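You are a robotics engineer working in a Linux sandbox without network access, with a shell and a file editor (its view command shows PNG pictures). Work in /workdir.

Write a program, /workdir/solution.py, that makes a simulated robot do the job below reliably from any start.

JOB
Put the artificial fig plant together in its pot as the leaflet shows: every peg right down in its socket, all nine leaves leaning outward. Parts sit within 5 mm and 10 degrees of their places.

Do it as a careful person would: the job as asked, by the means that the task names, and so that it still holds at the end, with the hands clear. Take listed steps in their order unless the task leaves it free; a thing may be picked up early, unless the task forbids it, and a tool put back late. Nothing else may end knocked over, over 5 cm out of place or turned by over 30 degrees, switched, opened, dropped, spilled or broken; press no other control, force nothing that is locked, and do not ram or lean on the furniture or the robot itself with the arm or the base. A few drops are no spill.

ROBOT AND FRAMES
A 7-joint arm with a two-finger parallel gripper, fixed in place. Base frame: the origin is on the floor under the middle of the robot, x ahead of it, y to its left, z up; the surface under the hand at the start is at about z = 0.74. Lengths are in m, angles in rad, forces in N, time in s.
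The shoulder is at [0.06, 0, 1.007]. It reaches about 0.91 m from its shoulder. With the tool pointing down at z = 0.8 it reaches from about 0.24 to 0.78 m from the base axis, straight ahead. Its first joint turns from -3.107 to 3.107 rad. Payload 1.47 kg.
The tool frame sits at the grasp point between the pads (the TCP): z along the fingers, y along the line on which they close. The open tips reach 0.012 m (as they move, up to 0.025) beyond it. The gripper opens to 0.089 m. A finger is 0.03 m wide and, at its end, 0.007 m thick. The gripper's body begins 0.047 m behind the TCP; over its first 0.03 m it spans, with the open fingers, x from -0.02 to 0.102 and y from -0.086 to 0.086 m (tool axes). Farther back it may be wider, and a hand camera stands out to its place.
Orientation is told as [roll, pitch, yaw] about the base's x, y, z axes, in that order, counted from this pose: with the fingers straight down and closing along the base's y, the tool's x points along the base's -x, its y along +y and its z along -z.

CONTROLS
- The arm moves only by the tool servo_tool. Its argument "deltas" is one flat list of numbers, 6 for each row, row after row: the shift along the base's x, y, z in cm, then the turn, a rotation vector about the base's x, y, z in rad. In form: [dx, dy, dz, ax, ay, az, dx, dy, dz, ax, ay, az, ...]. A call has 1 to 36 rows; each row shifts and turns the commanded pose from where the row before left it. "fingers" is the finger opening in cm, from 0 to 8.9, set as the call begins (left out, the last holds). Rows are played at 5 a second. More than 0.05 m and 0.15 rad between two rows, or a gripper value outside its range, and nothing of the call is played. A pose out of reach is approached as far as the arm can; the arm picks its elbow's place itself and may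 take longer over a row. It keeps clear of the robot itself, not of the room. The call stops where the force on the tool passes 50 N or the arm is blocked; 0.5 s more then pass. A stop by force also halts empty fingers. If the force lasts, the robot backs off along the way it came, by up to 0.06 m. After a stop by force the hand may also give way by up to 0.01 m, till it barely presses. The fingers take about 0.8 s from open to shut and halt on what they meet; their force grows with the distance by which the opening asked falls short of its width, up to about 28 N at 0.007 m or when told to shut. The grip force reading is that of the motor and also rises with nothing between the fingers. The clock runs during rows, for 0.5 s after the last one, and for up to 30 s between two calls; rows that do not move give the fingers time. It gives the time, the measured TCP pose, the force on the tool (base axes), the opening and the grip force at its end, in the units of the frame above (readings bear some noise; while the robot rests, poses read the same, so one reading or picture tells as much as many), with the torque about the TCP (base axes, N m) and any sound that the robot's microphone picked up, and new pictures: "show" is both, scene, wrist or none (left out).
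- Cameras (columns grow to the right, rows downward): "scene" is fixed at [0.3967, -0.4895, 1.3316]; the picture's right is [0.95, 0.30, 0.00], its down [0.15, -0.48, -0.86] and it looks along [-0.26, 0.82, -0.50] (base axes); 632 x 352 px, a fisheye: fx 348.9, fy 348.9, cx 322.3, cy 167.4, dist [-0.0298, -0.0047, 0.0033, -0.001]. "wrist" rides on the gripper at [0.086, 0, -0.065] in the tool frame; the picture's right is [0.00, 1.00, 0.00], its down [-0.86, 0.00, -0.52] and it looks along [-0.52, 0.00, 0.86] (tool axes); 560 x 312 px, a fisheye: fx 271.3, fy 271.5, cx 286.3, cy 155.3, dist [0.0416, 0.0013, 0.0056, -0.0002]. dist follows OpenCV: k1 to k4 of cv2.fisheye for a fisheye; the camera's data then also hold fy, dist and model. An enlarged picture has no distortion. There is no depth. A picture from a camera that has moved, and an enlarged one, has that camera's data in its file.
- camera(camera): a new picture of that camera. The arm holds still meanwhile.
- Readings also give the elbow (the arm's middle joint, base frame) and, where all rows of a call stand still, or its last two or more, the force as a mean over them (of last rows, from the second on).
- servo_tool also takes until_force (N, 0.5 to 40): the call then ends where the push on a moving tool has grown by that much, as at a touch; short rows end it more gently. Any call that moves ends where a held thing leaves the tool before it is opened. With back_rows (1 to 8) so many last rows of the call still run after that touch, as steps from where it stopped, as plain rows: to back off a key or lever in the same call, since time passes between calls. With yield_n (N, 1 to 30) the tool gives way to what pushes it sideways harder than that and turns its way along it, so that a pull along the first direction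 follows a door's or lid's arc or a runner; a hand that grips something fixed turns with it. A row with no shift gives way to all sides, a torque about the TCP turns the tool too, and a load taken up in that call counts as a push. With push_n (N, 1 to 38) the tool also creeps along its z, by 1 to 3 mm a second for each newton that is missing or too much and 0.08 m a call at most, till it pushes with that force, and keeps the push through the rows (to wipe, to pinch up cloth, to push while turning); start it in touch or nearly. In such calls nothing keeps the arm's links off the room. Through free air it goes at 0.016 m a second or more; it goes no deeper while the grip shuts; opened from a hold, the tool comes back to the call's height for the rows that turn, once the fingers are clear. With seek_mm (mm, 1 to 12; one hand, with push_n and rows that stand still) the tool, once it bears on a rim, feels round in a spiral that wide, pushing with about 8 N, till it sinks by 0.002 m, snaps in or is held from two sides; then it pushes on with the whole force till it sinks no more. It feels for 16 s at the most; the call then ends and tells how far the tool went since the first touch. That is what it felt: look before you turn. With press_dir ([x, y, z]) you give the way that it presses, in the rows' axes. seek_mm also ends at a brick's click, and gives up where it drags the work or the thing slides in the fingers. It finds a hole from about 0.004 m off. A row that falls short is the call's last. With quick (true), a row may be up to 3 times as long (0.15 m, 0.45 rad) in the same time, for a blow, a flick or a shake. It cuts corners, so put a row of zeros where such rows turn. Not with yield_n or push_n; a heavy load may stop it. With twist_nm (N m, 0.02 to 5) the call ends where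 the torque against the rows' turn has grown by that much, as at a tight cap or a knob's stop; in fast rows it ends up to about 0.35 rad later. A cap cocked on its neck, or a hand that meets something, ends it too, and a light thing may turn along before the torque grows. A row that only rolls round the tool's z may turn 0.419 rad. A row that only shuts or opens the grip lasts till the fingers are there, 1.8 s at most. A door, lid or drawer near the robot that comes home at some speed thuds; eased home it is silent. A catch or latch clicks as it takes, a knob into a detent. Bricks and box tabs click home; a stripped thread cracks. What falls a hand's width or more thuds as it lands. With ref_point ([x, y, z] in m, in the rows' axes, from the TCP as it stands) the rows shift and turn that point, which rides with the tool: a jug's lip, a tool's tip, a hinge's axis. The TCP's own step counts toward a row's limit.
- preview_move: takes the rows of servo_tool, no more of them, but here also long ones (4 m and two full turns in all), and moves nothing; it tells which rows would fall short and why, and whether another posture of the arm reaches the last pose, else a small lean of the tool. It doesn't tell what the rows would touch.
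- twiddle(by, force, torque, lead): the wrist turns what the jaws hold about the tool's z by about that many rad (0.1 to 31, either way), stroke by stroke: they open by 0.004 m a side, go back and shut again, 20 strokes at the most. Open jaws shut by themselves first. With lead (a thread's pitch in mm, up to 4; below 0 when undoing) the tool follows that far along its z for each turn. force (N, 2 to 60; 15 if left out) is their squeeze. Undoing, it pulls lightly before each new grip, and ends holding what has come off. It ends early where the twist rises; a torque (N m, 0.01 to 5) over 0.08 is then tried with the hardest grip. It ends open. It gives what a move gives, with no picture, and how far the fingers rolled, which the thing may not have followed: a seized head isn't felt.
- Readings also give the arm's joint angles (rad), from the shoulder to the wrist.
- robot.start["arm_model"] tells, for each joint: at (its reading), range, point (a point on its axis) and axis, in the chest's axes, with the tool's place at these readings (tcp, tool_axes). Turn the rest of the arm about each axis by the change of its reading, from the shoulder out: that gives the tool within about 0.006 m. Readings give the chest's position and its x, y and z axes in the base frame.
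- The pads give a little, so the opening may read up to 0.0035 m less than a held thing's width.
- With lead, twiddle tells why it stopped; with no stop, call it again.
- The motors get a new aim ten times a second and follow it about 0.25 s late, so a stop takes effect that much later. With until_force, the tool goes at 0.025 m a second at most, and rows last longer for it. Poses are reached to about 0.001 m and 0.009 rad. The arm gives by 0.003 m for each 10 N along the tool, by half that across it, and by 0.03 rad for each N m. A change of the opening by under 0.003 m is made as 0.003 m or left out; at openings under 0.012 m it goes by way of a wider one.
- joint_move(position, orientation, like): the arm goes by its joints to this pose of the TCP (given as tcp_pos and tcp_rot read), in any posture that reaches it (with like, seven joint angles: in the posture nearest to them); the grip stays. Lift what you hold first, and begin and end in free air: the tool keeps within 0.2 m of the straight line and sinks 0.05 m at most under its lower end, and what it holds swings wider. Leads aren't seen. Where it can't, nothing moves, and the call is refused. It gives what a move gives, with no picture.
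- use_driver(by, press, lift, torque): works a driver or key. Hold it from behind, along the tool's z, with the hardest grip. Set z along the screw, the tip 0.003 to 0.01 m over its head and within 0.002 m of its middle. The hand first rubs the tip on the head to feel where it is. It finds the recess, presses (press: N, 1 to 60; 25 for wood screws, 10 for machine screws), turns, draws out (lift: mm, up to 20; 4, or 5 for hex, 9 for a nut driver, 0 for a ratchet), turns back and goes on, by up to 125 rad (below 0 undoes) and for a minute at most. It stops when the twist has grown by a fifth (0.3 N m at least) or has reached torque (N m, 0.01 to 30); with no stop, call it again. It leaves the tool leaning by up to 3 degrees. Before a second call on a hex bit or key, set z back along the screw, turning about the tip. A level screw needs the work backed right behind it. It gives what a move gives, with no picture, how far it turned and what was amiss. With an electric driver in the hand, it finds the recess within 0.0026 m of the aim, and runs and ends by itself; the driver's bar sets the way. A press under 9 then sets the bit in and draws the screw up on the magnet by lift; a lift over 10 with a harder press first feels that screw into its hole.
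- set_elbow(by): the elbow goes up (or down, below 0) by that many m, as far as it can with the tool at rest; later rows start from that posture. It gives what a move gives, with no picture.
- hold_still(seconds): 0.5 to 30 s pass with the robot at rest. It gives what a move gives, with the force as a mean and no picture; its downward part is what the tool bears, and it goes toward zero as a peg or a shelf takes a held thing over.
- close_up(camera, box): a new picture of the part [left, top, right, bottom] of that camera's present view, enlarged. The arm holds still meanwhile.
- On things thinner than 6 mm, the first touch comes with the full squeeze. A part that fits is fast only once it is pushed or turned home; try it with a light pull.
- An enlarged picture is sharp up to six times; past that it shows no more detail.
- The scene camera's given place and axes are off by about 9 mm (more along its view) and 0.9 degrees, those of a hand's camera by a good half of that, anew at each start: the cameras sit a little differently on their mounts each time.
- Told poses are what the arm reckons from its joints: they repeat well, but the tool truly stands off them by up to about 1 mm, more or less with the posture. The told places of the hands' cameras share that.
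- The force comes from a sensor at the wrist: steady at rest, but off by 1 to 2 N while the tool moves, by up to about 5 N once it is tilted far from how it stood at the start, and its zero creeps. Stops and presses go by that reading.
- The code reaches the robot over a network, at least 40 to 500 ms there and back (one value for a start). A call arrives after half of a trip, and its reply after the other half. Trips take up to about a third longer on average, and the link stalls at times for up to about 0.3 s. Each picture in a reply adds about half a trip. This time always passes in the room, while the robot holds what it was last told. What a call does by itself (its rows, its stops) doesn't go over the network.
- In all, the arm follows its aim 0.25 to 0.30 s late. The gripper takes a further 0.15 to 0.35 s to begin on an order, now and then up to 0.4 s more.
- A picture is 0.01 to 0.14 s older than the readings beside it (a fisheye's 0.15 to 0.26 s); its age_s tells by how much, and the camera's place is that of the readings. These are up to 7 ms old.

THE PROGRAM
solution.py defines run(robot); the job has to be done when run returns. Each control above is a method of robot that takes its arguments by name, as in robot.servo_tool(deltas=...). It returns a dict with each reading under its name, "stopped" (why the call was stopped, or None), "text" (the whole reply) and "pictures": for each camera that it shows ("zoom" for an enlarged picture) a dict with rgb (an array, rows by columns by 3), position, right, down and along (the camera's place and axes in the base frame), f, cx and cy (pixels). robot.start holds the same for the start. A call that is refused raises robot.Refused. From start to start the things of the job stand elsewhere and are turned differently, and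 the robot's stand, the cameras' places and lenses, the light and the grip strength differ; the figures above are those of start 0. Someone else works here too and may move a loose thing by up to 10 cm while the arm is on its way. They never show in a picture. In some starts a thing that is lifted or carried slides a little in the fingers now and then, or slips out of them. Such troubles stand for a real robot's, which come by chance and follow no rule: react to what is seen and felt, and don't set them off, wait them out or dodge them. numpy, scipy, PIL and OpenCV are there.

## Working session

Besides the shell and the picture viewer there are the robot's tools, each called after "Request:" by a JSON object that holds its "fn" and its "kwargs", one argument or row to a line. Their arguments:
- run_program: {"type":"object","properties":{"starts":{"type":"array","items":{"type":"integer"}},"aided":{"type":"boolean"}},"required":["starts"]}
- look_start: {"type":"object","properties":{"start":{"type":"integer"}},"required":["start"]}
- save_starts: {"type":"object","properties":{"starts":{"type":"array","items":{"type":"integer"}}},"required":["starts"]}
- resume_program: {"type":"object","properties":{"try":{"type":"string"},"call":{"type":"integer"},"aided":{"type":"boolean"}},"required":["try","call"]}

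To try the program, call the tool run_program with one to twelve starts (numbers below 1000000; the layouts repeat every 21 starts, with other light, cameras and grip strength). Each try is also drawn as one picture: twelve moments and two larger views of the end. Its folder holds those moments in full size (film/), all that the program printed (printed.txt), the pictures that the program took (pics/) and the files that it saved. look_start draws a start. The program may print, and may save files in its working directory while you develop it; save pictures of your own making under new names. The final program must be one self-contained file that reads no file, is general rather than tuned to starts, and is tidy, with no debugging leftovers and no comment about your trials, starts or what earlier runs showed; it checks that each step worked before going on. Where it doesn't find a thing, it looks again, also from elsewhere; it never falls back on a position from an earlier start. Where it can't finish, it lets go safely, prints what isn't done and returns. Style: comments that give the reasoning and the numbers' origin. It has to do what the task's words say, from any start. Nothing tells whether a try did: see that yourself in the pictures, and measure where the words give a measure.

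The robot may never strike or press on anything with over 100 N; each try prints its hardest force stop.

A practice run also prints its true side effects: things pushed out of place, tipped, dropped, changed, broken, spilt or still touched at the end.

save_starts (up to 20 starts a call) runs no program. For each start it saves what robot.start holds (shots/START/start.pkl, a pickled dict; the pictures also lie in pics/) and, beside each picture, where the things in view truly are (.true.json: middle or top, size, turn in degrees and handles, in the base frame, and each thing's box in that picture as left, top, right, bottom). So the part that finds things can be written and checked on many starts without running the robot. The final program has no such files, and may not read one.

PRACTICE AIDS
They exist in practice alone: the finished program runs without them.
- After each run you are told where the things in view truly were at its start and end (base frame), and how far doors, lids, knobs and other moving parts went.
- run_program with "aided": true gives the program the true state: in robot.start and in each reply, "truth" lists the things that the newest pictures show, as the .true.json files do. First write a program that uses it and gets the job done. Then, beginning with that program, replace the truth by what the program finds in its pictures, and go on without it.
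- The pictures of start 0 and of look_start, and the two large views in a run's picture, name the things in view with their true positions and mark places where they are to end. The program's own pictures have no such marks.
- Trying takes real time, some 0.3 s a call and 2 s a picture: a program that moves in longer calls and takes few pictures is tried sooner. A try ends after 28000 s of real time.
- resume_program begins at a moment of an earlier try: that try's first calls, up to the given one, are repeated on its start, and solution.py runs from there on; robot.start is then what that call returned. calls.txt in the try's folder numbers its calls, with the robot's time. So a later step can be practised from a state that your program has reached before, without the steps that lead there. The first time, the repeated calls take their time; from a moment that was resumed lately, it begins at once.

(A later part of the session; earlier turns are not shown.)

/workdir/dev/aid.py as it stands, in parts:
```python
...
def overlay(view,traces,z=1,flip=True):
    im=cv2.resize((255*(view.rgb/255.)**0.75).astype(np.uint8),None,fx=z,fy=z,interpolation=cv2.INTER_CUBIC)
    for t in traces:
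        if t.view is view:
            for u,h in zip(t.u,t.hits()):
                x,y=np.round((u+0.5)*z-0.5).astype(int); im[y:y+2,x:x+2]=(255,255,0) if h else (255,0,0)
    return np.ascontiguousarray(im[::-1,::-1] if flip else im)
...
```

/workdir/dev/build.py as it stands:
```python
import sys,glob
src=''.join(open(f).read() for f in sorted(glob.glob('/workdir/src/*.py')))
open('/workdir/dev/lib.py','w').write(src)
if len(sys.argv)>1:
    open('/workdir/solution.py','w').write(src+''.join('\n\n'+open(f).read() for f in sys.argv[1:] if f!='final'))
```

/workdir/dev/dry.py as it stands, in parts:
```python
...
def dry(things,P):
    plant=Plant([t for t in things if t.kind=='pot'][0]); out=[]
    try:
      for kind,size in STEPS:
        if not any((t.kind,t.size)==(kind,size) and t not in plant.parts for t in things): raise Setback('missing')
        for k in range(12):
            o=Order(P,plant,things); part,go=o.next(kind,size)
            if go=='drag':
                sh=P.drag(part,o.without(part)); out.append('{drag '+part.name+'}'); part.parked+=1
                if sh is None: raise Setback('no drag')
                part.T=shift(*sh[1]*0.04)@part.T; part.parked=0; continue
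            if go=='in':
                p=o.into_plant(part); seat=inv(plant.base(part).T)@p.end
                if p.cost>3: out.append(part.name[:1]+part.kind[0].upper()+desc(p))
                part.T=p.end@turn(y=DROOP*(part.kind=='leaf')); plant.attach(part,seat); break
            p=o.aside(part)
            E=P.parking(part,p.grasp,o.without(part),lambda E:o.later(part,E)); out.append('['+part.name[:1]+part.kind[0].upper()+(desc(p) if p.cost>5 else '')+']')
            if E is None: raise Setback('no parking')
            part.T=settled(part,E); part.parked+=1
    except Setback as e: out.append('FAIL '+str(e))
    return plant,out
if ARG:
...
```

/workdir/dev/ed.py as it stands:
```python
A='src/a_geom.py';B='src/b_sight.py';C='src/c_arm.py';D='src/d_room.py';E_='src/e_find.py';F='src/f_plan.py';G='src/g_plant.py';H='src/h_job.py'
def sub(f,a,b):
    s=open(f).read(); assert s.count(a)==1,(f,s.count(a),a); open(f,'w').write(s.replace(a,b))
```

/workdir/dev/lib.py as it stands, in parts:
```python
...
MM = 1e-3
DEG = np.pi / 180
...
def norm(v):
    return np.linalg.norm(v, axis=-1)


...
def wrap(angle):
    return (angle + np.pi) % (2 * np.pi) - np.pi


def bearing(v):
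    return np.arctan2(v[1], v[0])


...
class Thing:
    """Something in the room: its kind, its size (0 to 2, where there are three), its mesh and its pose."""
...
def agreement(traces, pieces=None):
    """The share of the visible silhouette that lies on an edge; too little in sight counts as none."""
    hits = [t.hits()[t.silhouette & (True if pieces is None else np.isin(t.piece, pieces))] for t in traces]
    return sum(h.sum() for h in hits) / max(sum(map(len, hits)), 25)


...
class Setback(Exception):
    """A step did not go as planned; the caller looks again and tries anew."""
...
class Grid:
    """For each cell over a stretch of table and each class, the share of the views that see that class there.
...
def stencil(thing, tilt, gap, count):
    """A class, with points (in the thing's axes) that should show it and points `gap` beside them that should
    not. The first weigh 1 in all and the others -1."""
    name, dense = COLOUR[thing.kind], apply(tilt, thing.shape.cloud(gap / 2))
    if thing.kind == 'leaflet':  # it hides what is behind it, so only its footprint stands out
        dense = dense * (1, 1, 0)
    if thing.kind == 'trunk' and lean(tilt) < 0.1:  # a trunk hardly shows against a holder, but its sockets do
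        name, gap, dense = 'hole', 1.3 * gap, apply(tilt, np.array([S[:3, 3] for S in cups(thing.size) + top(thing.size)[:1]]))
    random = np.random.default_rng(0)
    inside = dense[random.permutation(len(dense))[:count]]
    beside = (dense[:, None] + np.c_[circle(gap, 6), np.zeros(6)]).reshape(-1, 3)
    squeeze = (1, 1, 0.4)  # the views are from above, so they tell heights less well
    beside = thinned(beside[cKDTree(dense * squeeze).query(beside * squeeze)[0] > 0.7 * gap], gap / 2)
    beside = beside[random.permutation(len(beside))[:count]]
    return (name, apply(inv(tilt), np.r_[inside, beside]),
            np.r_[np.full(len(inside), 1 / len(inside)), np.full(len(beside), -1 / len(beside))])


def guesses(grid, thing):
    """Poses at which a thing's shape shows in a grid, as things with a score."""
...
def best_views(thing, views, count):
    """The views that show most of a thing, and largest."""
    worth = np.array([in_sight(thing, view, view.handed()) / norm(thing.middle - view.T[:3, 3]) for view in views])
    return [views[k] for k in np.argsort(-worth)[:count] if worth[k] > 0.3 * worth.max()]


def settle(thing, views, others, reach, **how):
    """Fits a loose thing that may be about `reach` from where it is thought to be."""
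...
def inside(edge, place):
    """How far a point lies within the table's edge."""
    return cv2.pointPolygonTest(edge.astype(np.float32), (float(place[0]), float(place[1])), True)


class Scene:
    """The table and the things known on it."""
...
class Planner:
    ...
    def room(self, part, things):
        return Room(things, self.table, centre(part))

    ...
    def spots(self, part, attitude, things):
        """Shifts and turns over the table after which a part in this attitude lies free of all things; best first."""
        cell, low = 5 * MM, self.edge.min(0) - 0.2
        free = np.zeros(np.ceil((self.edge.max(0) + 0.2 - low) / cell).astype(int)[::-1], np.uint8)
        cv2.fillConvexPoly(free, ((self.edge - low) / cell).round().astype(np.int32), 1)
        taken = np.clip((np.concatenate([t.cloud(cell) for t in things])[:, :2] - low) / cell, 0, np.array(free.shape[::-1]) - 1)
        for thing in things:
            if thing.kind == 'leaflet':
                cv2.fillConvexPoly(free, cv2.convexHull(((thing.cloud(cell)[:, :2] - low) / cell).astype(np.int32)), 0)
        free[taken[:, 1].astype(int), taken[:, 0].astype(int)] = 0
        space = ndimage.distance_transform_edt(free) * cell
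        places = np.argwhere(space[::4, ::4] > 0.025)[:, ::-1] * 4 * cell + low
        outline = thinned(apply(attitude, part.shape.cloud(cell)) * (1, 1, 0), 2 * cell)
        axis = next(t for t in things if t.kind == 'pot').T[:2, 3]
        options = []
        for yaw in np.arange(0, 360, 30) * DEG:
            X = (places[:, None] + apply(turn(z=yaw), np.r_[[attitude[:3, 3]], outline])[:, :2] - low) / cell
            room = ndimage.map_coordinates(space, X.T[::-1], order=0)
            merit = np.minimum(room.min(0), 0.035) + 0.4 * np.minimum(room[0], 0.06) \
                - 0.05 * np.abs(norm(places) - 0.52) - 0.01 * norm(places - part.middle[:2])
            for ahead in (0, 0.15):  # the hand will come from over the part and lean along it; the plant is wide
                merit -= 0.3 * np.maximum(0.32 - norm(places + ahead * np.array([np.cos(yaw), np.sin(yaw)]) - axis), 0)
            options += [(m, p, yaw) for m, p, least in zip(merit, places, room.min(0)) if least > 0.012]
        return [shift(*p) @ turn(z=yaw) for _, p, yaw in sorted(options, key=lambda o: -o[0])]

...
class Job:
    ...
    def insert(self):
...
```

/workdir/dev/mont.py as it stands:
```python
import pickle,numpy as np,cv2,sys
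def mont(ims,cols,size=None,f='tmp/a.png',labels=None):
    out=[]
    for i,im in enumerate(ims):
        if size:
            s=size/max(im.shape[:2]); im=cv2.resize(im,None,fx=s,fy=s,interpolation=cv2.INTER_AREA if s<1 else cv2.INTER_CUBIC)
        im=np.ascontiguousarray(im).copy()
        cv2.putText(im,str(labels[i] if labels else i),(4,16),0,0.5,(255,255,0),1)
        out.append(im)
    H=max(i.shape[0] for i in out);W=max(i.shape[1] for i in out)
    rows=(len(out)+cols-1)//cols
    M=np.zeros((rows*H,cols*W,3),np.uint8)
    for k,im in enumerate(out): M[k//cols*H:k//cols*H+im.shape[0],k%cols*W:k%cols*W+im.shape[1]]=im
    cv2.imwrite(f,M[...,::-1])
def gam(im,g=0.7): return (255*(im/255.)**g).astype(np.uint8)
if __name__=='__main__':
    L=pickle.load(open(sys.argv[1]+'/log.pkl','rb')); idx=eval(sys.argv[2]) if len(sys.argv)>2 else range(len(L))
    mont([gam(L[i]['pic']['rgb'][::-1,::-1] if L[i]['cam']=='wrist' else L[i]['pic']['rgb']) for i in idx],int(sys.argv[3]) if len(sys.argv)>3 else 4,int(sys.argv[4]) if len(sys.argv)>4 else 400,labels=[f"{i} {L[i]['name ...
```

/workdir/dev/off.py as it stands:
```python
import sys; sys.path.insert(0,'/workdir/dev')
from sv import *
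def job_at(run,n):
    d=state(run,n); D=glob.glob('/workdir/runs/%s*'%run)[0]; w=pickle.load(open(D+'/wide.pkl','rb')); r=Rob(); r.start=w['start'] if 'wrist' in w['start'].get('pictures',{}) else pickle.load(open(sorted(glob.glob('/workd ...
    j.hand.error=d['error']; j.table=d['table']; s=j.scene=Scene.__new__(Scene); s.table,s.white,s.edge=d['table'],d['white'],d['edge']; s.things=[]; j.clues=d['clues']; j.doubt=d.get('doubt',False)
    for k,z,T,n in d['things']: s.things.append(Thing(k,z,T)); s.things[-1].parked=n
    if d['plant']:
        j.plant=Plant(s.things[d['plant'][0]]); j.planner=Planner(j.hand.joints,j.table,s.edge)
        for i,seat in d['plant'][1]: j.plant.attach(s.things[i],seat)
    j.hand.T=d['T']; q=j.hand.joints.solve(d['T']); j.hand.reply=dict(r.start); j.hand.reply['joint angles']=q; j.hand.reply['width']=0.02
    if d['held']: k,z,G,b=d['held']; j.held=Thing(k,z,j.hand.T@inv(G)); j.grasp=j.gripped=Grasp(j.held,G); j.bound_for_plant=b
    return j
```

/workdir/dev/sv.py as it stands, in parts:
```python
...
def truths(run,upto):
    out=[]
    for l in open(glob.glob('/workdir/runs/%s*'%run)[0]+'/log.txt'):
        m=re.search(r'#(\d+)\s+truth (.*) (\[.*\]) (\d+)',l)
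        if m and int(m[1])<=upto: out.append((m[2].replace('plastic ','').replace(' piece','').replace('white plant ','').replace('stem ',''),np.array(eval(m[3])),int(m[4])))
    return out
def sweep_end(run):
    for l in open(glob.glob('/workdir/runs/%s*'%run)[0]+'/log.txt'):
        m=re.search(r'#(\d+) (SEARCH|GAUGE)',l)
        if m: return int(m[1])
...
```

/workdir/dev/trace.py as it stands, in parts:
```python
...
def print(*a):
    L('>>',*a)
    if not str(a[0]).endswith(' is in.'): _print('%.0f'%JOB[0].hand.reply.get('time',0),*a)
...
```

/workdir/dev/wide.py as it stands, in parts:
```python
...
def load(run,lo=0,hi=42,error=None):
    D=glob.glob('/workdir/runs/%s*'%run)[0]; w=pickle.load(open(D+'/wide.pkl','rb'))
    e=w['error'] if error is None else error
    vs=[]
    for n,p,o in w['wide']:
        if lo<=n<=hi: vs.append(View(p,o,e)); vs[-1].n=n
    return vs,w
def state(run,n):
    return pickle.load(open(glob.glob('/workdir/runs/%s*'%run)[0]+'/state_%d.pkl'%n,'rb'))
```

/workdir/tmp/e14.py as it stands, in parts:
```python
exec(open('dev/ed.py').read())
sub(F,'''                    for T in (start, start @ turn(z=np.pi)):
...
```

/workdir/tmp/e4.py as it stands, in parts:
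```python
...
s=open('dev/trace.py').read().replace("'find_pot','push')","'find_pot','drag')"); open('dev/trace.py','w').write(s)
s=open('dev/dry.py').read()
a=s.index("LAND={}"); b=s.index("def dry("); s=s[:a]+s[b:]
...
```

```bash
cd /workdir && for f in runs/02[136]*/log.txt; do echo $f $(grep "things" $f | head -1 | grep -o "leaflet \[[^]]*\]\|missing.*") $(grep "things" $f | tail -1 | grep -o "missing.*") $(grep -m1 "truth leaflet" $f | grep -o "\[.*\]"); done | cut -c1-200; sed -n 1,219p src/b_sight.py
```

```text
runs/021_start42/log.txt leaflet [ 0.787 -0.313 0.875] missing [] missing [] [0.789, -0.311, 0.873]
runs/021_start44/log.txt leaflet [ 0.798 -0.247 0.875] missing [] missing [] [0.798, -0.247, 0.873]
runs/021_start45/log.txt leaflet [0.736 0.475 0.874] missing [('holder', None)] missing [('holder', None)] [0.735, 0.475, 0.873]
runs/021_start46/log.txt leaflet [ 0.83 -0.156 0.875] missing [] missing [] [0.831, -0.155, 0.873]
runs/021_start47/log.txt leaflet [0.709 0.534 0.876] missing [] missing [] [0.711, 0.535, 0.873]
runs/021_start48/log.txt leaflet [ 0.821 -0.196 0.875] missing [] missing [] [0.822, -0.198, 0.873]
runs/021_start49/log.txt missing [('leaflet', None), ('leaf', 1)] missing [] [0.783, -0.217, 0.873]
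runs/021_start50/log.txt leaflet [ 0.756 -0.216 0.875] missing [] missing [] [0.759, -0.217, 0.873]
runs/021_start51/log.txt leaflet [ 0.762 -0.178 0.874] missing [] missing [] [0.763, -0.178, 0.873]
runs/021_start52/log.txt leaflet [ 0.751 -0.3 0.875] missing [] missing [] [0.753, -0.301, 0.873]
runs/023_start44/log.txt missing [('leaflet', None)] missing [('leaflet', None)] [0.798, -0.247, 0.873]
runs/023_start49/log.txt missing [('leaflet', None)] missing [('leaflet', None)] [0.783, -0.217, 0.873]
runs/023_start50/log.txt missing [('leaflet', None)] missing [('leaflet', None)] [0.759, -0.217, 0.873]
runs/023_start53/log.txt missing [('leaflet', None)] missing [('leaflet', None)] [0.785, -0.231, 0.873]
runs/023_start55/log.txt missing [('leaflet', None)] missing [('leaflet', None)] [0.826, 0.437, 0.873]
runs/023_start56/log.txt missing [('leaflet', None)] missing [('leaflet', None)] [0.834, -0.036, 0.873]
runs/023_start57/log.txt missing [('leaflet', None)] missing [('leaflet', None)] [0.862, 0.363, 0.873]
runs/023_start58/log.txt missing [('leaflet', None)] missing [('leaflet', None)] [0.812, -0.192, 0.873]
runs/023_start59/log.txt missing [('leaflet', None)] missing [('leaflet', None)] [0.793, -0.356, 0.873]
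runs/023_start60/log.txt missing [('leaflet', None)] missing [('leaflet', None)] [0.823, -0.255, 0.873]
runs/023_start61/log.txt missing [('leaflet', None)] missing [('leaflet', None)] [0.812, -0.222, 0.873]
runs/026_start44/log.txt missing [('leaflet', None)] missing [('leaflet', None)] [0.798, -0.247, 0.873]
runs/026_start49/log.txt missing [('leaflet', None)] missing [('leaflet', None)] [0.783, -0.217, 0.873]
runs/026_start54/log.txt missing [('leaflet', None)] missing [('leaflet', None)] [0.804, -0.365, 0.873]
runs/026_start55/log.txt missing [('leaflet', None)] missing [('leaflet', None)] [0.826, 0.437, 0.873]
runs/026_start56/log.txt missing [('leaflet', None)] missing [('leaflet', None)] [0.834, -0.036, 0.873]
runs/026_start58/log.txt missing [('leaflet', None)] missing [('leaflet', None)] [0.812, -0.192, 0.873]


# ---------------------------------------------------------------- pictures and outline fitting

# Where the wrist camera is said to sit on the tool. It is truly some millimetres off; see Hand.calibrate.
MOUNT = pose(rot((0, -31.13 * DEG, 0)) @ rot((0, 0, np.pi / 2)), (0.086, 0, -0.065))


def sample(image, u):
    return cv2.remap(image, u[..., 0].astype(np.float32), u[..., 1].astype(np.float32), cv2.INTER_LINEAR,
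                     borderMode=cv2.BORDER_REPLICATE)


class View:
    """A wrist picture with its lens, the camera's pose and the opening of the fingers that show in it."""

    def __init__(self, picture, opening, error):
        u, _, v = np.linalg.svd(np.array([picture['right'], picture['down'], picture['along']]).T)
        self.told = pose(u @ v, picture['position'])
        self.tool = self.told @ inv(MOUNT)
        self.T = self.told @ error
        self.opening, self.cover = opening, None
        self.f = np.array([picture['f'], picture.get('fy', picture['f'])])
        self.centre = np.array([picture['cx'], picture['cy']])
        self.dist = picture.get('dist')
        self.rgb = np.asarray(picture['rgb'])[..., :3]
        self.size = np.array(self.rgb.shape[1::-1])
        # The square root gives edges in the shade about as much weight as those in the light.
        self.soft = cv2.GaussianBlur(np.sqrt(self.rgb.astype(np.float32) / 255), (0, 0), 0.8)

    def pixels(self, X):
        """Camera axes to pixels."""
        if self.dist is None:
            return X[..., :2] / np.maximum(X[..., 2:], 1e-4) * self.f + self.centre
        r = np.hypot(X[..., 0], X[..., 1]) + 1e-12
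        t = np.arctan2(r, X[..., 2])
        k, t2 = self.dist, t * t
        bent = t * (1 + t2 * (k[0] + t2 * (k[1] + t2 * (k[2] + t2 * k[3]))))
        return X[..., :2] * (bent / r)[..., None] * self.f + self.centre

    def project(self, X):
        return self.pixels(apply(inv(self.T), X))

    def shows(self, u, margin=3):
        return ((u > margin) & (u < self.size - 1 - margin)).all(-1)

    def fingers(self):
        """The poses of the two fingers in the tool's axes."""
        return [turn(z=a) @ shift(0, self.opening / 2, tip_reach(self.opening)) for a in (0, np.pi)]

    def handed(self):
        """Which pixels the fingers and their links may cover."""
        if self.cover is None:
            self.cover = np.zeros(self.rgb.shape[:2], np.uint8)
            signs = np.array([(x, y, z) for x in (-1, 1) for y in (-1, 1) for z in (-1, 1)])
            for middle, half, rounding, _ in list(zip(*hand_boxes(self.opening)))[:7]:
                for side in (-1, 1):
                    corners = (middle + signs * (half + rounding * np.array([1, 0, 1]) + 1.5 * MM)) * (1, side, 1)
                    cv2.fillConvexPoly(self.cover, cv2.convexHull(self.project(apply(self.tool, corners)).astype(np.int32)), 1)
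        return self.cover > 0

    def covered(self, things):
        """Which pixels of a fisheye picture these things take up."""
        mask = np.zeros(self.rgb.shape[:2], np.uint8)
        for thing in things:
            u = self.project(thing.cloud(2.5 * MM))
            u = u[self.shows(u, 0)].round().astype(int)
            mask[u[:, 1], u[:, 0]] = 1
        return cv2.dilate(mask, np.ones((5, 5))) > 0

    def screen(self, things):
        """Triangles (camera axes) of the hand and of these things: what may stand in front of an edge."""
        placed = [(FINGER, self.tool @ F) for F in self.fingers()] + [(links_shape(self.opening), self.tool)]
        placed += [(t.shape, t.T) for t in things]
        return np.concatenate([apply(inv(self.T) @ T, shape.facing(apply(inv(T), self.T[:3, 3])))
                               for shape, T in placed])


def hidden(X, tris):
    """Which points lie behind a triangle (all in camera axes)."""
    tris = tris[(tris[:, :, 2] > 0.003).all(1)]
    flat, spots = tris[..., :2] / tris[..., 2:], X[:, :2] / np.maximum(X[:, 2:], 1e-4)
    tris = tris[((flat.max(1) >= spots.min(0)) & (flat.min(1) <= spots.max(0))).all(1)]
    a, b, c = tris[:, 0], tris[:, 1], tris[:, 2]
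    normal = np.cross(b - a, c - a)
    depth = (normal * a).sum(1)
    rays = X.astype(np.float32)

    def along(v):
        return rays @ (v * np.sign(depth)[:, None]).astype(np.float32).T

    within = (along(np.cross(a, b)) > 0) & (along(np.cross(b, c)) > 0) & (along(np.cross(c, a)) > 0)
    nearly = (1 - 0.3 * MM / norm(X))[:, None].astype(np.float32)  # an edge does not hide itself
    return (within & (along(normal) * nearly > np.abs(depth).astype(np.float32))).any(1)


class Trace:
    """A mesh's visible outline in one view, with the picture's edges that lie across it within `reach`."""
    PEAKS = 5

    def __init__(self, view, shape, C, screen, reach, count):
        eye = inv(C)[:3, 3]
        points, along, silhouette, piece = shape.outline(eye, count)
        X = apply(C, points)
        keep = view.shows(view.pixels(X)) & (X[:, 2] > 0.01)
        if keep.any():
            keep[keep] = ~hidden(X[keep], np.concatenate([apply(C, shape.facing(eye)), screen]))
        self.view, self.points, self.silhouette, self.piece = view, points[keep], silhouette[keep], piece[keep]
        if not keep.any():
            return
        X = X[keep]
        self.u = view.pixels(X)
        tangent = unit(view.pixels(X + along[keep] @ C[:3, :3].T * 1e-4) - self.u)
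        self.normal = np.c_[-tangent[:, 1], tangent[:, 0]]
        self.pixel = norm(X) / view.f[0]  # metres per pixel
        span = int(np.clip(reach / np.median(self.pixel), 3, 90)) + 2
        s = np.arange(-span, span + 1.0)
        line = self.u[:, None] + self.normal[:, None] * s[:, None]
        profile = sum(sample(view.soft, line + tangent[:, None] * aside) for aside in (-1.5, 0, 1.5)) / 3
        slope = norm(profile[:, 2:] - profile[:, :-2])
        peak = np.where((slope[:, 1:-1] >= slope[:, :-2]) & (slope[:, 1:-1] > slope[:, 2:]), slope[:, 1:-1], 0)
        j = np.argsort(-peak, axis=1)[:, :self.PEAKS]
        a, b, c = (np.take_along_axis(slope, j + k, 1) for k in range(3))
        between = np.clip(0.5 * (a - c) / np.minimum(a - 2 * b + c, -1e-9), -1, 1)
        self.offset = (s[j + 2] + between) * self.pixel[:, None]
        # Grain gives slopes of about 0.01; a clear edge 0.04 and more.
        height = np.take_along_axis(peak, j, 1)
        self.weight = np.clip((height - 0.012) / 0.03, 0, 1) * (0.6 + 0.4 * np.minimum(height / 0.15, 1))

    def hits(self):
        """For each point, whether an edge lies on it (to a pixel and the mesh's own 0.15 mm)."""
        return ((np.abs(self.offset) < self.pixel[:, None] + 0.15 * MM) & (self.weight > 0.1)).any(1)


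def align(links, sigma, reach, starts=60, count=700):
    """Finds the parameters that lay meshes on the edges in pictures.

    links: (view, shape, place, screen), where place(x) gives the mesh's pose in the camera's axes.
    sigma: how far each parameter may be from zero. reach: how far an outline may be from its edge at first.
    Each round shares every outline point out among the edges near it and solves for x, with a narrowing
    sense of "near". The first round sets out from many guesses, as wood grain and veins make false edges.
    Returns x and the traces at x.
    """
    random = np.random.default_rng(0)
    sigma = np.asarray(sigma, float)
    x = np.zeros(len(sigma))
    reaches = [reach] + [r for r in (reach / 2, 2.5 * MM, 1 * MM) if r < 0.7 * reach and r <= max(reach / 2, MM)]
    for reach in reaches + [0]:
        traces = [(Trace(view, shape, place(x), screen, reach, count), place) for view, shape, place, screen in links]
        traces = [(t, place) for t, place in traces if len(t.points)]
        if not traces or not reach:
            break
        J = np.concatenate([np.stack([
            ((t.view.pixels(apply(place(x + step), t.points)) - t.u) * t.normal).sum(1) * t.pixel * 1e3
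            for step in np.diag(sigma) * 1e-3], 1) for t, place in traces])
        offset, weight, pixel = (np.concatenate([getattr(t, name) for t, _ in traces])
                                 for name in ('offset', 'weight', 'pixel'))
        floor = 0.5 * pixel + 0.05 * MM
        z = random.normal(size=(starts, len(x)))
        z *= np.minimum(1, 0.6 * reach / (np.sqrt(((z @ J.T) ** 2).mean(1)) + 1e-9))[:, None]
        z[0] = 0
        pairs = (J[:, :, None] * J[:, None]).reshape(len(J), -1)
        for near in np.geomspace(reach / (4 if starts > 1 else 2.5), reach / 12, 7):
            spread = np.maximum(near, floor)
            miss = (offset - (z @ J.T)[..., None]) / spread[:, None]
            share = weight * np.exp(-0.5 * np.minimum(miss * miss, 60))
            # Neighbouring points err together, so about one in ten counts as a measurement.
            trust = 0.1 / (share.sum(2) + 0.2) / (0.5 * spread + 0.5 * floor) ** 2
            A = ((trust * share.sum(2)) @ pairs).reshape(len(z), len(x), len(x)) + np.eye(len(x))
            z = np.linalg.solve(A, ((trust * (share * offset).sum(2)) @ J - x / sigma)[..., None])[..., 0]
        score = share.max(2).sum(1) - 0.003 * len(J) * ((z + x / sigma) ** 2).sum(1)
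        x = x + z[score.argmax()] * sigma
        starts = max(1, starts // 8)
    return x, [t for t, _ in traces]


def agreement(traces, pieces=None):
    """The share of the visible silhouette that lies on an edge; too little in sight counts as none."""
    hits = [t.hits()[t.silhouette & (True if pieces is None else np.isin(t.piece, pieces))] for t in traces]
    return sum(h.sum() for h in hits) / max(sum(map(len, hits)), 25)


def fit(thing, views, others, sigma, reach, pivot=None, riders=(), **how):
    """Moves a thing's pose onto its outline in the views, and returns the agreement.

    sigma: shifts (mm) and turns (degrees) that are likely, along and about the axes of `pivot` (a pose in
    the thing's axes; its middle if left out). riders: things on it, whose outlines count too; they are not moved.
    """
    pivot = pose(p=thing.shape.middle) if pivot is None else pivot
    before = thing.T @ pivot

    def place(k, C, after, x):  # the arm's poses err by up to 1 mm, so all views but the last may shift a little
        return shift(*x[6 + 2 * k:8 + 2 * k]) @ C @ twist(x[:6]) @ after

    links = [(view, piece.shape, functools.partial(place, k, inv(view.T) @ before, inv(before) @ piece.T),
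              view.screen([t for t in others if t is not piece and may_hide(t, piece, view)]))
             for k, view in enumerate(views) for piece in [thing, *riders]]
    sigma = np.r_[np.multiply(sigma, [MM] * 3 + [DEG] * 3), np.full(2 * len(views) - 2, 0.5 * MM)]
    x, thing.traces = align(links, sigma, reach, **how)
    thing.T = before @ twist(x[:6]) @ inv(pivot)
    return agreement(thing.traces)


def refit(thing, views, others, tries, pivot=None):
    """Like fit, with ever wider tries (sigma, reach) until one agrees well. A wider one has to be clearly better."""
    start, results = thing.T, []
    for sigma, reach in tries:
        thing.T = start
        results.append((fit(thing, views, others, sigma, reach, pivot), thing.T))
        if results[-1][0] > 0.8:
            break
    agrees, thing.T = results[np.argmax([a - 0.08 * k for k, (a, _) in enumerate(results)])]
    return agrees


def may_hide(front, back, view):
    a, b = front.middle - view.T[:3, 3], back.middle - view.T[:3, 3]
    nearest = b * np.clip(a @ b / (b @ b), 0, 1)
    return norm(a - nearest) < front.shape.radius + back.shape.radius
```

```bash
cd /workdir && diff <(cat src_bak_021/*.py | grep -n -i "leaflet") <(cat src/*.py | grep -n -i leaflet) | sed 's/^\([<>]\) [0-9]*:/\1/' | sort -k2 | uniq -u -f1 | cut -c1-170; grep -A9 "def leaflet_shape" src_bak_021/a_geom.py; cat dev/wide.py
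```

```text
<            if any(kind not in ('pot', 'holder', 'leaflet') for kind, _ in wanted):
<        if any(kind in ('pot', 'holder', 'leaflet') for kind, _ in wanted):
def leaflet_shape():
    """Pieces: a sheet that faces -x and leans back by 30 degrees, and the room taken by its prop."""
    shape = Shape([(np.array([[(x, -210, 2), (x, 210, 2)], [(57, -210, 265), (57, 210, 265)]], float), False)
                   for x in (-95, 96)])
    shape.usable = shape.edge_piece == 0
    return shape


# ---------------------------------------------------------------- the hand (mm, tool axes; measured in the same way)

import sys,pickle,glob; sys.path.insert(0,'/workdir/dev')
from lib import *
def load(run,lo=0,hi=42,error=None):
    D=glob.glob('/workdir/runs/%s*'%run)[0]; w=pickle.load(open(D+'/wide.pkl','rb'))
    e=w['error'] if error is None else error
    vs=[]
    for n,p,o in w['wide']:
        if lo<=n<=hi: vs.append(View(p,o,e)); vs[-1].n=n
    return vs,w
def state(run,n):
    return pickle.load(open(glob.glob('/workdir/runs/%s*'%run)[0]+'/state_%d.pkl'%n,'rb'))
```

```bash
cd /workdir && cat > tmp/a6.py <<'EOF'
import sys; sys.path.insert(0,'/workdir/tmp')
from t3 import *
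import lib
exec(open('dev/aid.py').read())
ims=[]
for run in sys.argv[1:]:
    n=sweep_end(run); vs,w=load(run,0,n); D=glob.glob('runs/%s*'%run)[0]
    d=state(run,min(int(f.split('_')[-1][:-4]) for f in glob.glob(D+'/state_*.pkl')))
    sc=Scene(vs,0.74); low,high=sc.edge.min(0)-0.06,sc.edge.max(0)+0.06
    known=[Thing(k,z,T) for k,z,T,_ in d['things'] if k in('pot','holder')]
    grid=Grid(vs,sc.white,['wood','pale'],known,np.r_[low,0.74],np.r_[high,1.02],0.01,0.74)
    on=np.zeros(grid.count[1::-1],np.uint8); cv2.fillConvexPoly(on,((sc.edge-low)/grid.cell).round().astype(np.int32),1)
    for s in grid.share.values(): s*=ndimage.binary_dilation(on,iterations=4)
    tr=[c for nm,c,t in truths(run,9999) if nm=='leaflet'][0]
    G=sorted(guesses(grid,Thing('leaflet')),key=lambda g:-g.score)[:4]; out=[]
    for g in G:
        e0=norm((g.middle-tr)[:2]); ch=best_views(g,vs,4); a=settle(g,ch,known,0.02,starts=16,count=200)
        out.append('s%.2f e%.0f a%.2f e%.0f%s'%(g.score,e0/MM,a,norm((g.middle-tr)[:2])/MM,[round(float(agreement([t])),1) for t in g.traces]))
        if g is G[0]: ims+=[overlay(v,g.traces) for v in ch[:3]]
    print(run,len(vs),out)
mont(ims[:9],3,520)
EOF
python tmp/a6.py 026_start44 026_start55 026_start56 023_start57 023_start59 021_start44
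```

```text
026_start44 24 ['s0.00 e6 a0.96 e0[1.0, 1.0, 0.9, 0.9]', 's0.00 e9 a0.31 e11[0.1, 0.0, 0.4]', 's0.00 e66 a0.54 e69[0.7, 0.2, 0.8, 0.5]', 's0.00 e140 a0.55 e141[0.6]']
026_start55 20 ['s0.00 e6 a1.00 e3[1.0, 1.0, 1.0]', 's0.00 e8 a0.30 e9[0.0, 0.3]', 's0.00 e62 a0.57 e62[0.7, 0.4]', 's0.00 e50 a0.00 e50[0.0]']
026_start56 24 ['s0.00 e87 a0.28 e76[0.3]', 's0.00 e133 a0.20 e127[0.2]', 's0.00 e70 a0.44 e58[0.3, 0.1]', 's0.00 e6 a1.00 e1[1.0, 1.0, 1.0, 1.0]']
023_start57 20 ['s0.00 e3 a0.91 e1[0.9, 1.0, 0.8]', 's0.00 e72 a0.62 e64[0.7, 0.5]', 's0.00 e82 a0.00 e82[]', 's0.00 e128 a0.46 e132[0.6, 0.5, 0.2]']
023_start59 22 ['s0.00 e5 a0.98 e1[1.0, 1.0, 0.9, 1.0]', 's0.00 e57 a0.64 e68[0.7, 0.5, 0.7, 0.7]', 's0.00 e12 a0.18 e6[0.2]', 's0.00 e119 a0.60 e111[0.8, 0.4, 0.5, 0.7]']
021_start44 20 ['s0.00 e6 a0.96 e0[1.0, 1.0, 0.9, 0.9]', 's0.00 e9 a0.20 e4[0.2, 0.0, 0.2]', 's0.00 e66 a0.56 e70[0.7, 0.3, 0.5, 0.7]', 's0.00 e140 a0.54 e140[0.5]']
```

View /workdir/tmp/a.png

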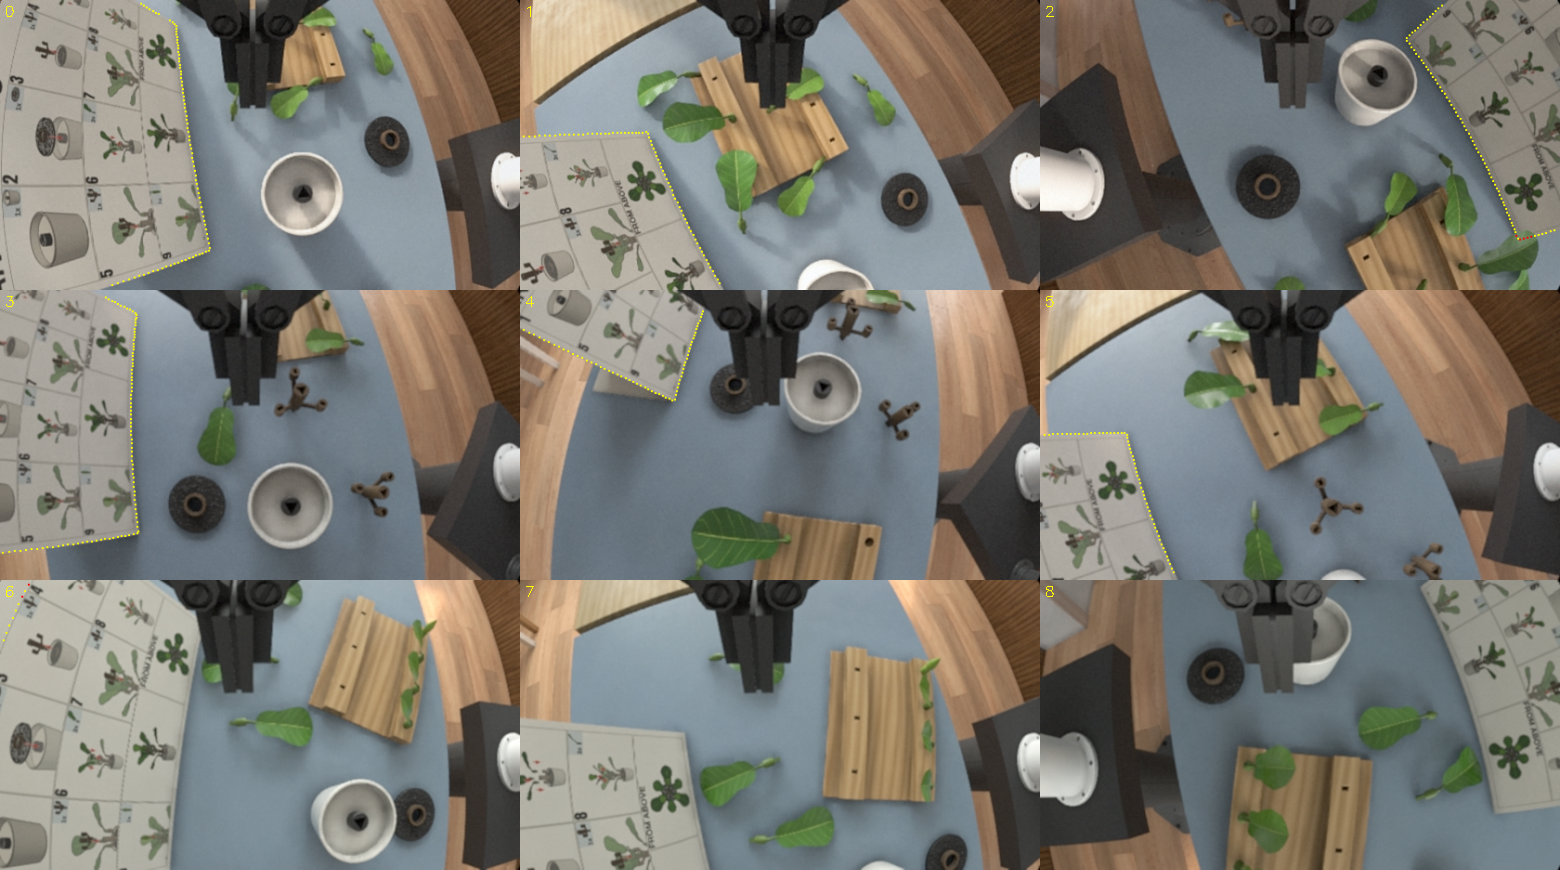

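```bash
cd /workdir && python - <<'EOF'
exec(open('dev/ed.py').read())
sub(E_,"        dense = dense * (1, 1, 0)\n","        dense[:, 2] = 3 * MM\n")
EOF
python dev/build.py; (python dev/sv.py 026_start44 026_start49 026_start54 026_start55 026_start56 026_start58 023_start50 023_start53 023_start57 > tmp/sv1.txt 2>&1 &) ; python dev/sv.py 023_start59 023_start60 023_start61 021_start42 021_start45 021_start46 021_start47 021_start48 021_start51 021_start52 | cut -c1-220; sleep 20; cut -c1-220 tmp/sv1.txt
```

```text
023_start59 22 views 27s edge [ 0.27 -0.76] [0.96 0.46] ['long trunk [0.36  0.031] 16mm', 'medium trunk [0.513 0.139] 13mm'] weak []
023_start60 24 views 18s edge [ 0.27 -0.66] [0.96 0.56] ['long trunk [0.365 0.136] 16mm'] weak []
023_start61 24 views 24s edge [ 0.27 -0.71] [0.96 0.51] ['long trunk [0.452 0.139] 16mm'] weak [('holder', np.float64(0.65)), ('holder', np.float64(0.62))]
021_start42 20 views 17s edge [ 0.22 -0.71] [0.91 0.51] ['long trunk [0.354 0.009] 14mm', 'medium trunk [0.42  0.269] 13mm'] weak [('short trunk', np.float64(0.64))]
021_start45 8 views 47s edge [ 0.06 -0.16] [1.08 0.75] ['long trunk [0.123 0.415] MISSING', 'large leaf [0.449 0.658] 16mm', 'large leaf [0.195 0.697] MISSING', 'large leaf [0.065 0.743] MISSING', 'medium trunk [0.264 0.
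021_start46 20 views 19s edge [ 0.27 -0.56] [0.96 0.66] ['long trunk [0.37  0.052] 15mm', 'short trunk [0.337 0.61 ] 13mm', 'bud [ 0.381 -0.36 ] 6mm'] weak [('holder', np.float64(0.64)), ('holder', np.float64(0.63))]
021_start47 18 views 24s edge [-0.24 -0.17] [1.1  1.14] ['long trunk [-0.054  0.586] 15mm', 'medium trunk [0.059 0.438] 12mm'] weak []
021_start48 20 views 23s edge [ 0.27 -0.66] [0.96 0.56] ['medium trunk [0.456 0.23 ] 15mm'] weak []
021_start51 20 views 13s edge [ 0.22 -0.66] [0.91 0.56] ['medium trunk [0.327 0.455] 13mm'] weak [('holder', np.float64(0.65))]
021_start52 24 views 13s edge [ 0.22 -0.66] [0.91 0.56] ['long trunk [0.689 0.357] 14mm', 'medium trunk [0.364 0.232] 13mm'] weak []
026_start44 24 views 23s edge [ 0.27 -0.66] [0.96 0.56] ['medium trunk [0.462 0.099] 13mm'] weak []
026_start49 22 views 21s edge [ 0.27 -0.56] [0.96 0.66] ['long trunk [0.359 0.187] 15mm', 'medium trunk [0.571 0.409] 12mm', 'leaflet [ 0.783 -0.217] 90mm'] weak []
026_start54 22 views 18s edge [ 0.27 -0.71] [0.96 0.51] ['long trunk [0.598 0.041] 15mm'] weak []
026_start55 20 views 26s edge [-0.13 -0.27] [1.19 1.07] ['long trunk [0.529 0.2  ] 16mm'] weak []
026_start56 24 views 18s edge [ 0.27 -0.51] [0.96 0.71] ['medium trunk [0.349 0.411] 13mm'] weak []
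026_start58 22 views 23s edge [ 0.27 -0.56] [0.96 0.66] [] weak [('holder', np.float64(0.64)), ('holder', np.float64(0.65))]
023_start50 24 views 22s edge [ 0.22 -0.56] [0.91 0.66] ['long trunk [0.299 0.19 ] 17mm', 'medium trunk [0.398 0.561] 13mm'] weak [('holder', np.float64(0.59))]
023_start53 26 views 23s edge [ 0.22 -0.66] [0.91 0.56] ['long trunk [0.393 0.051] 16mm', 'medium trunk [0.4   0.154] 14mm'] weak []
023_start57 20 views 27s edge [-0.13 -0.27] [1.16 1.07] ['long trunk [0.267 0.415] 16mm'] weak []
```

```bash
cd /workdir && sed -i 's/\[:4\]; out/[:8]; out/' tmp/a6.py && python tmp/a6.py 026_start49 023_start49 026_start56
```

```text
026_start49 22 ['s0.40 e2 a0.96 e1[1.0, 1.0, 1.0, 0.9]', 's0.40 e22 a0.26 e9[0.2, 0.4, 0.2]', 's0.40 e85 a0.59 e98[0.7, 0.4, 0.5, 0.7]', 's0.40 e85 a0.59 e98[0.7, 0.4, 0.5, 0.7]', 's0.40 e85 a0.59 e98[0.7, 0.4, 0.5, 0.7]', 's0.39 e106 a0.94 e90[0.9]', 's0.39 e134 a0.53 e124[0.5]', 's0.38 e155 a0.26 e148[0.3]']
023_start49 22 ['s0.40 e2 a0.96 e1[1.0, 1.0, 1.0, 0.9]', 's0.40 e22 a0.43 e32[0.9, 0.3, 0.3]', 's0.39 e85 a0.58 e71[0.7, 0.3, 0.5, 0.8]', 's0.39 e86 a0.59 e71[0.7, 0.3, 0.5, 0.8]', 's0.39 e86 a0.59 e77[0.7, 0.3, 0.6, 0.8]', 's0.39 e105 a0.88 e92[0.9]', 's0.39 e134 a0.70 e124[0.7]', 's0.38 e161 a0.54 e172[0.5]']
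026_start56 24 ['s0.43 e106 a0.24 e97[0.2]', 's0.42 e123 a0.24 e115[0.2]', 's0.42 e86 a0.23 e90[0.0, 0.2]', 's0.42 e84 a0.19 e90[0.0, 0.2]', 's0.41 e3 a1.00 e1[1.0, 1.0, 1.0, 1.0]', 's0.41 e2 a1.00 e1[1.0, 1.0, 1.0, 1.0]', 's0.41 e3 a1.00 e1[1.0, 1.0, 1.0, 1.0]', 's0.39 e78 a0.52 e65[0.3, 0.2]']
```

View /workdir/tmp/a.png

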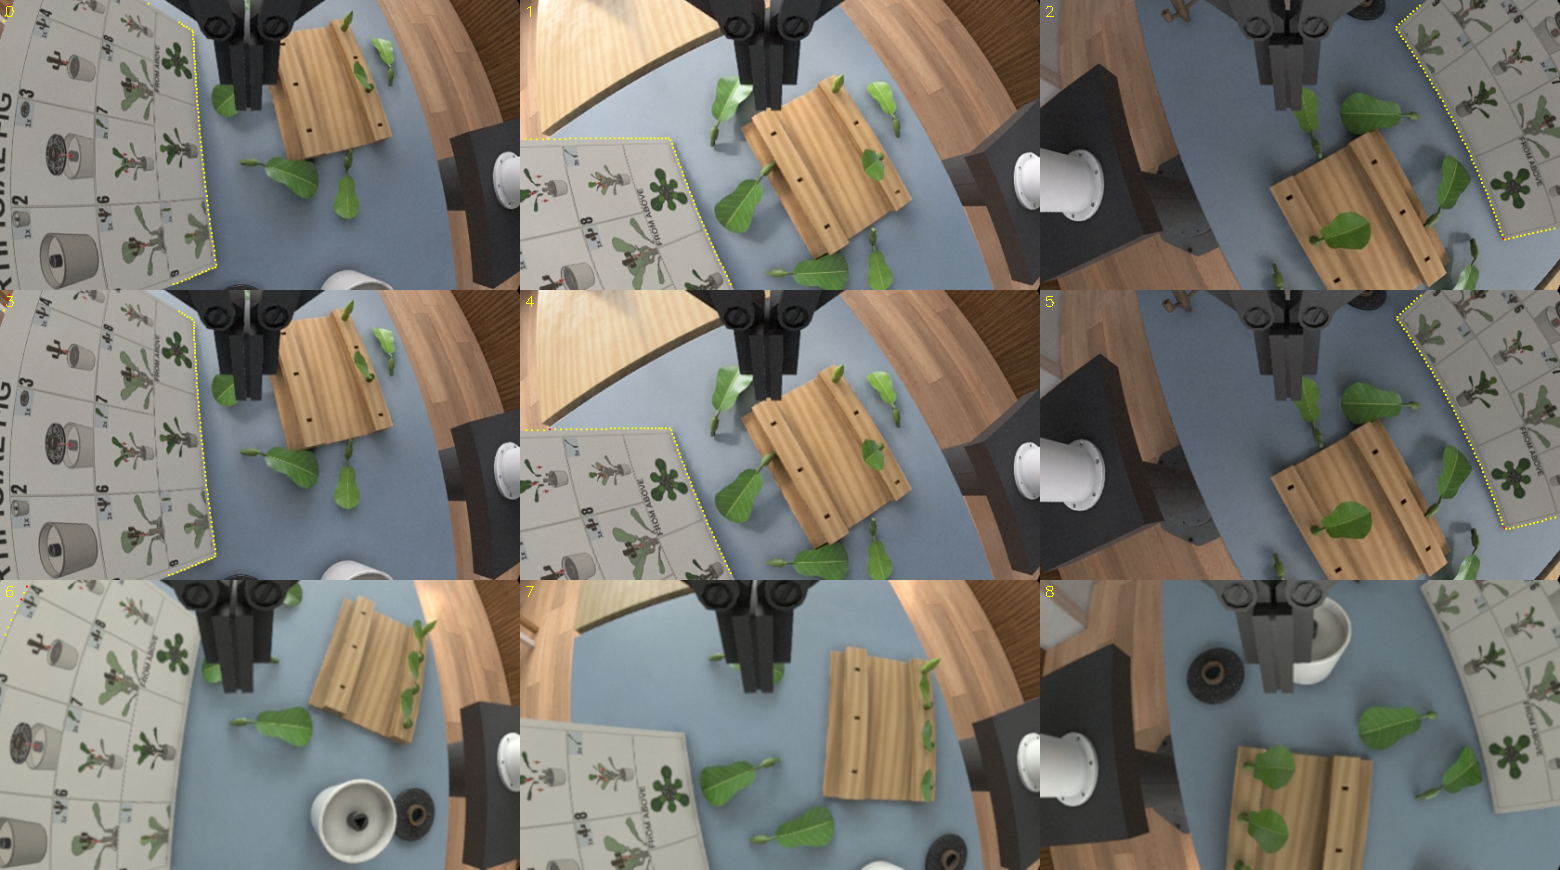

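```bash
cd /workdir && python dev/build.py && cp dev/lib.py tmp/lib_before.py && sed -i "s/if go=='drag':/if go=='push':/; s/sh=P.drag(part,o.without(part)); out.append('{drag '/sh=P.push(part,o.without(part)); out.append('{push '/; s/part.T=shift(\*sh\[1\]\*0.04)@part.T/part.T=shift(*(sh[1]-sh[0])[:3,3]*0.8)@part.T/" dev/dry.py && python - <<'EOF'
exec(open('dev/ed.py').read())
sub('dev/dry.py',"            if E is None: raise Setback('no parking')\n","            if E is None: raise Setback('no parking')\n            ax=plant.pot.T[:2,3]; cr=lambda p: ax[0]*p[1]-ax[1]*p[0]>0\n            out[-1]+='%.2f%s'%(inside(P.edge,E[:2,3]),'X' if cr(E[:2,3])!=cr(part.middle) else '')\n")
EOF
(python dev/dry.py "[21,22,23,24,25,26,27,29,30]" > tmp/d1.txt 2>&1 &); python dev/dry.py "[31,33,34,35,36,37,38,40]" > tmp/d2.txt 2>&1; sleep 30; cat tmp/d1.txt tmp/d2.txt | cut -c1-220
```

```text
21 10s [mL]0.10X [sL]0.06 [sL]0.12X
22 11s [sL]0.08X [mL]0.06 [sL]0.08X [sL]0.10
23 15s [sL]0.12X [mL]0.08 [mL]0.06X
24 36s [mL]0.08 [sL]0.13 [lL]0.04 [sL]0.06 [mT]0.06X [sT]0.06 [lL]0.06 [mL]0.11
25 16s [sL]0.10 [mL]0.26 [sL]0.06
26 12s [sL]0.06 [sL]0.07 [mL]0.08X sL3.7(s0 p15)
27 14s [mL]0.08 [sL]0.06X [lL]0.12 [mL]0.10 [sL]0.10
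29 13s [lL]0.05X sL3.7(s0 p15) [sL]0.09 [sL]0.05
30 28s [sL]0.06 [mL]0.14 [sL]0.18 [mL]0.30
31 15s [sL]0.12X [mL]0.06 sL3.5(s0 p25)
33 45s [mL]0.16X [sL]0.12X {push medium leaf} [mL]0.16X [mL]0.12X [sL]0.16X
34 25s [lL]0.26 [sL]0.07X [sL]0.07X
35 23s [mL]0.12 [sL]0.06X sL3.5(s0 p10)
36 14s [sL]0.11 [mL]0.08X [lL]0.32
37 22s [mL]0.06 [sL]0.06X [lL]0.06X mL3.5(s0 p30) [sL8.0(s0 p-180)]0.06 sL3.9(s0 p20)
38 13s [sL]0.11X [lL]0.16 [mL]0.06 sL3.7(s0 p15)
40 10s [lL]0.06 [mL]0.06 [mL]0.17X [mL]0.06X
```

```bash
cd /workdir && python - <<'EOF'
exec(open('dev/ed.py').read())
sub(F,'''        taken = np.clip((np.concatenate''','''        inland = ndimage.distance_transform_edt(free) * cell
        taken = np.clip((np.concatenate''')
sub(F,'''        places = np.argwhere(space[::4, ::4] > 0.025)[:, ::-1] * 4 * cell + low
''','''        roomy = space[::4, ::4] > 0.025
        places = np.argwhere(roomy)[:, ::-1] * 4 * cell + low
''')
sub(F,'''        options = []
        for yaw in np.arange(0, 360, 30) * DEG:
''','''        # A part that falls bounces by about 0.1 m, so it is best not carried near the edge, or over the plant.
        beyond = wrap(bearing(places.T) - bearing(axis)) * wrap(bearing(part.middle) - bearing(axis)) < 0
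        risk = 0.15 * np.maximum(0.15 - inland[::4, ::4][roomy], 0) + 0.012 * beyond
        options = []
        for yaw in np.arange(0, 360, 30) * DEG:
''')
sub(F,"+ 0.4 * np.minimum(room[0], 0.06) \\","+ 0.4 * np.minimum(room[0], 0.06) - risk \\")
EOF
python dev/build.py; (python dev/dry.py "[21,22,23,24,25,26,27,29,30]" > tmp/d1.txt 2>&1 &); python dev/dry.py "[31,33,34,35,36,37,38,40]" > tmp/d2.txt 2>&1; sleep 20; cat tmp/d1.txt tmp/d2.txt | cut -c1-220
```

```text
21 17s [mL]0.06 [sL]0.16X [sL]0.28X
22 11s [sL]0.10 [mL]0.23X [sL]0.10 [sL]0.10
23 15s [sL]0.08 [mL]0.12X [mL]0.11X
24 18s [mL]0.14 [sL]0.07 [lL]0.10 [sL]0.08 [mT] FAIL no parking
25 16s [sL]0.10 [mL]0.26 [sL]0.33
26 12s [sL]0.10 [sL]0.07 [mL]0.08 sL3.7(s0 p15)
27 14s [mL]0.12 [sL]0.12 [lL]0.30 [mL]0.10 [sL]0.10
29 18s [lL]0.23 sL3.7(s0 p15) [sL]0.09 [sL]0.12
30 28s [sL]0.06 [mL]0.14 [sL]0.26 [mL]0.30
31 15s [sL]0.10 [mL]0.16X sL3.5(s0 p25)
33 37s [mL]0.16X [sL]0.12 {push medium leaf} [mL]0.18X [mL]0.16 [sL]0.12
34 18s [lL]0.18 [sL]0.27 [sL]0.12X
35 21s [mL]0.14 [sL]0.14 sL3.5(s0 p10)
36 13s [sL]0.11 [mL]0.16 [lL]0.32
37 31s [mL]0.06 [sL]0.24 [lL]0.20 [lL]0.06 mL3.5(s0 p30) [sL8.0(s0 p-180)]0.08 sL3.9(s0 p20)
38 13s [sL]0.16 [lL]0.14 [mL]0.16 sL3.7(s0 p15)
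40 17s [lL]0.19 [mL]0.06 [mL]0.06X [mL]0.19X
```

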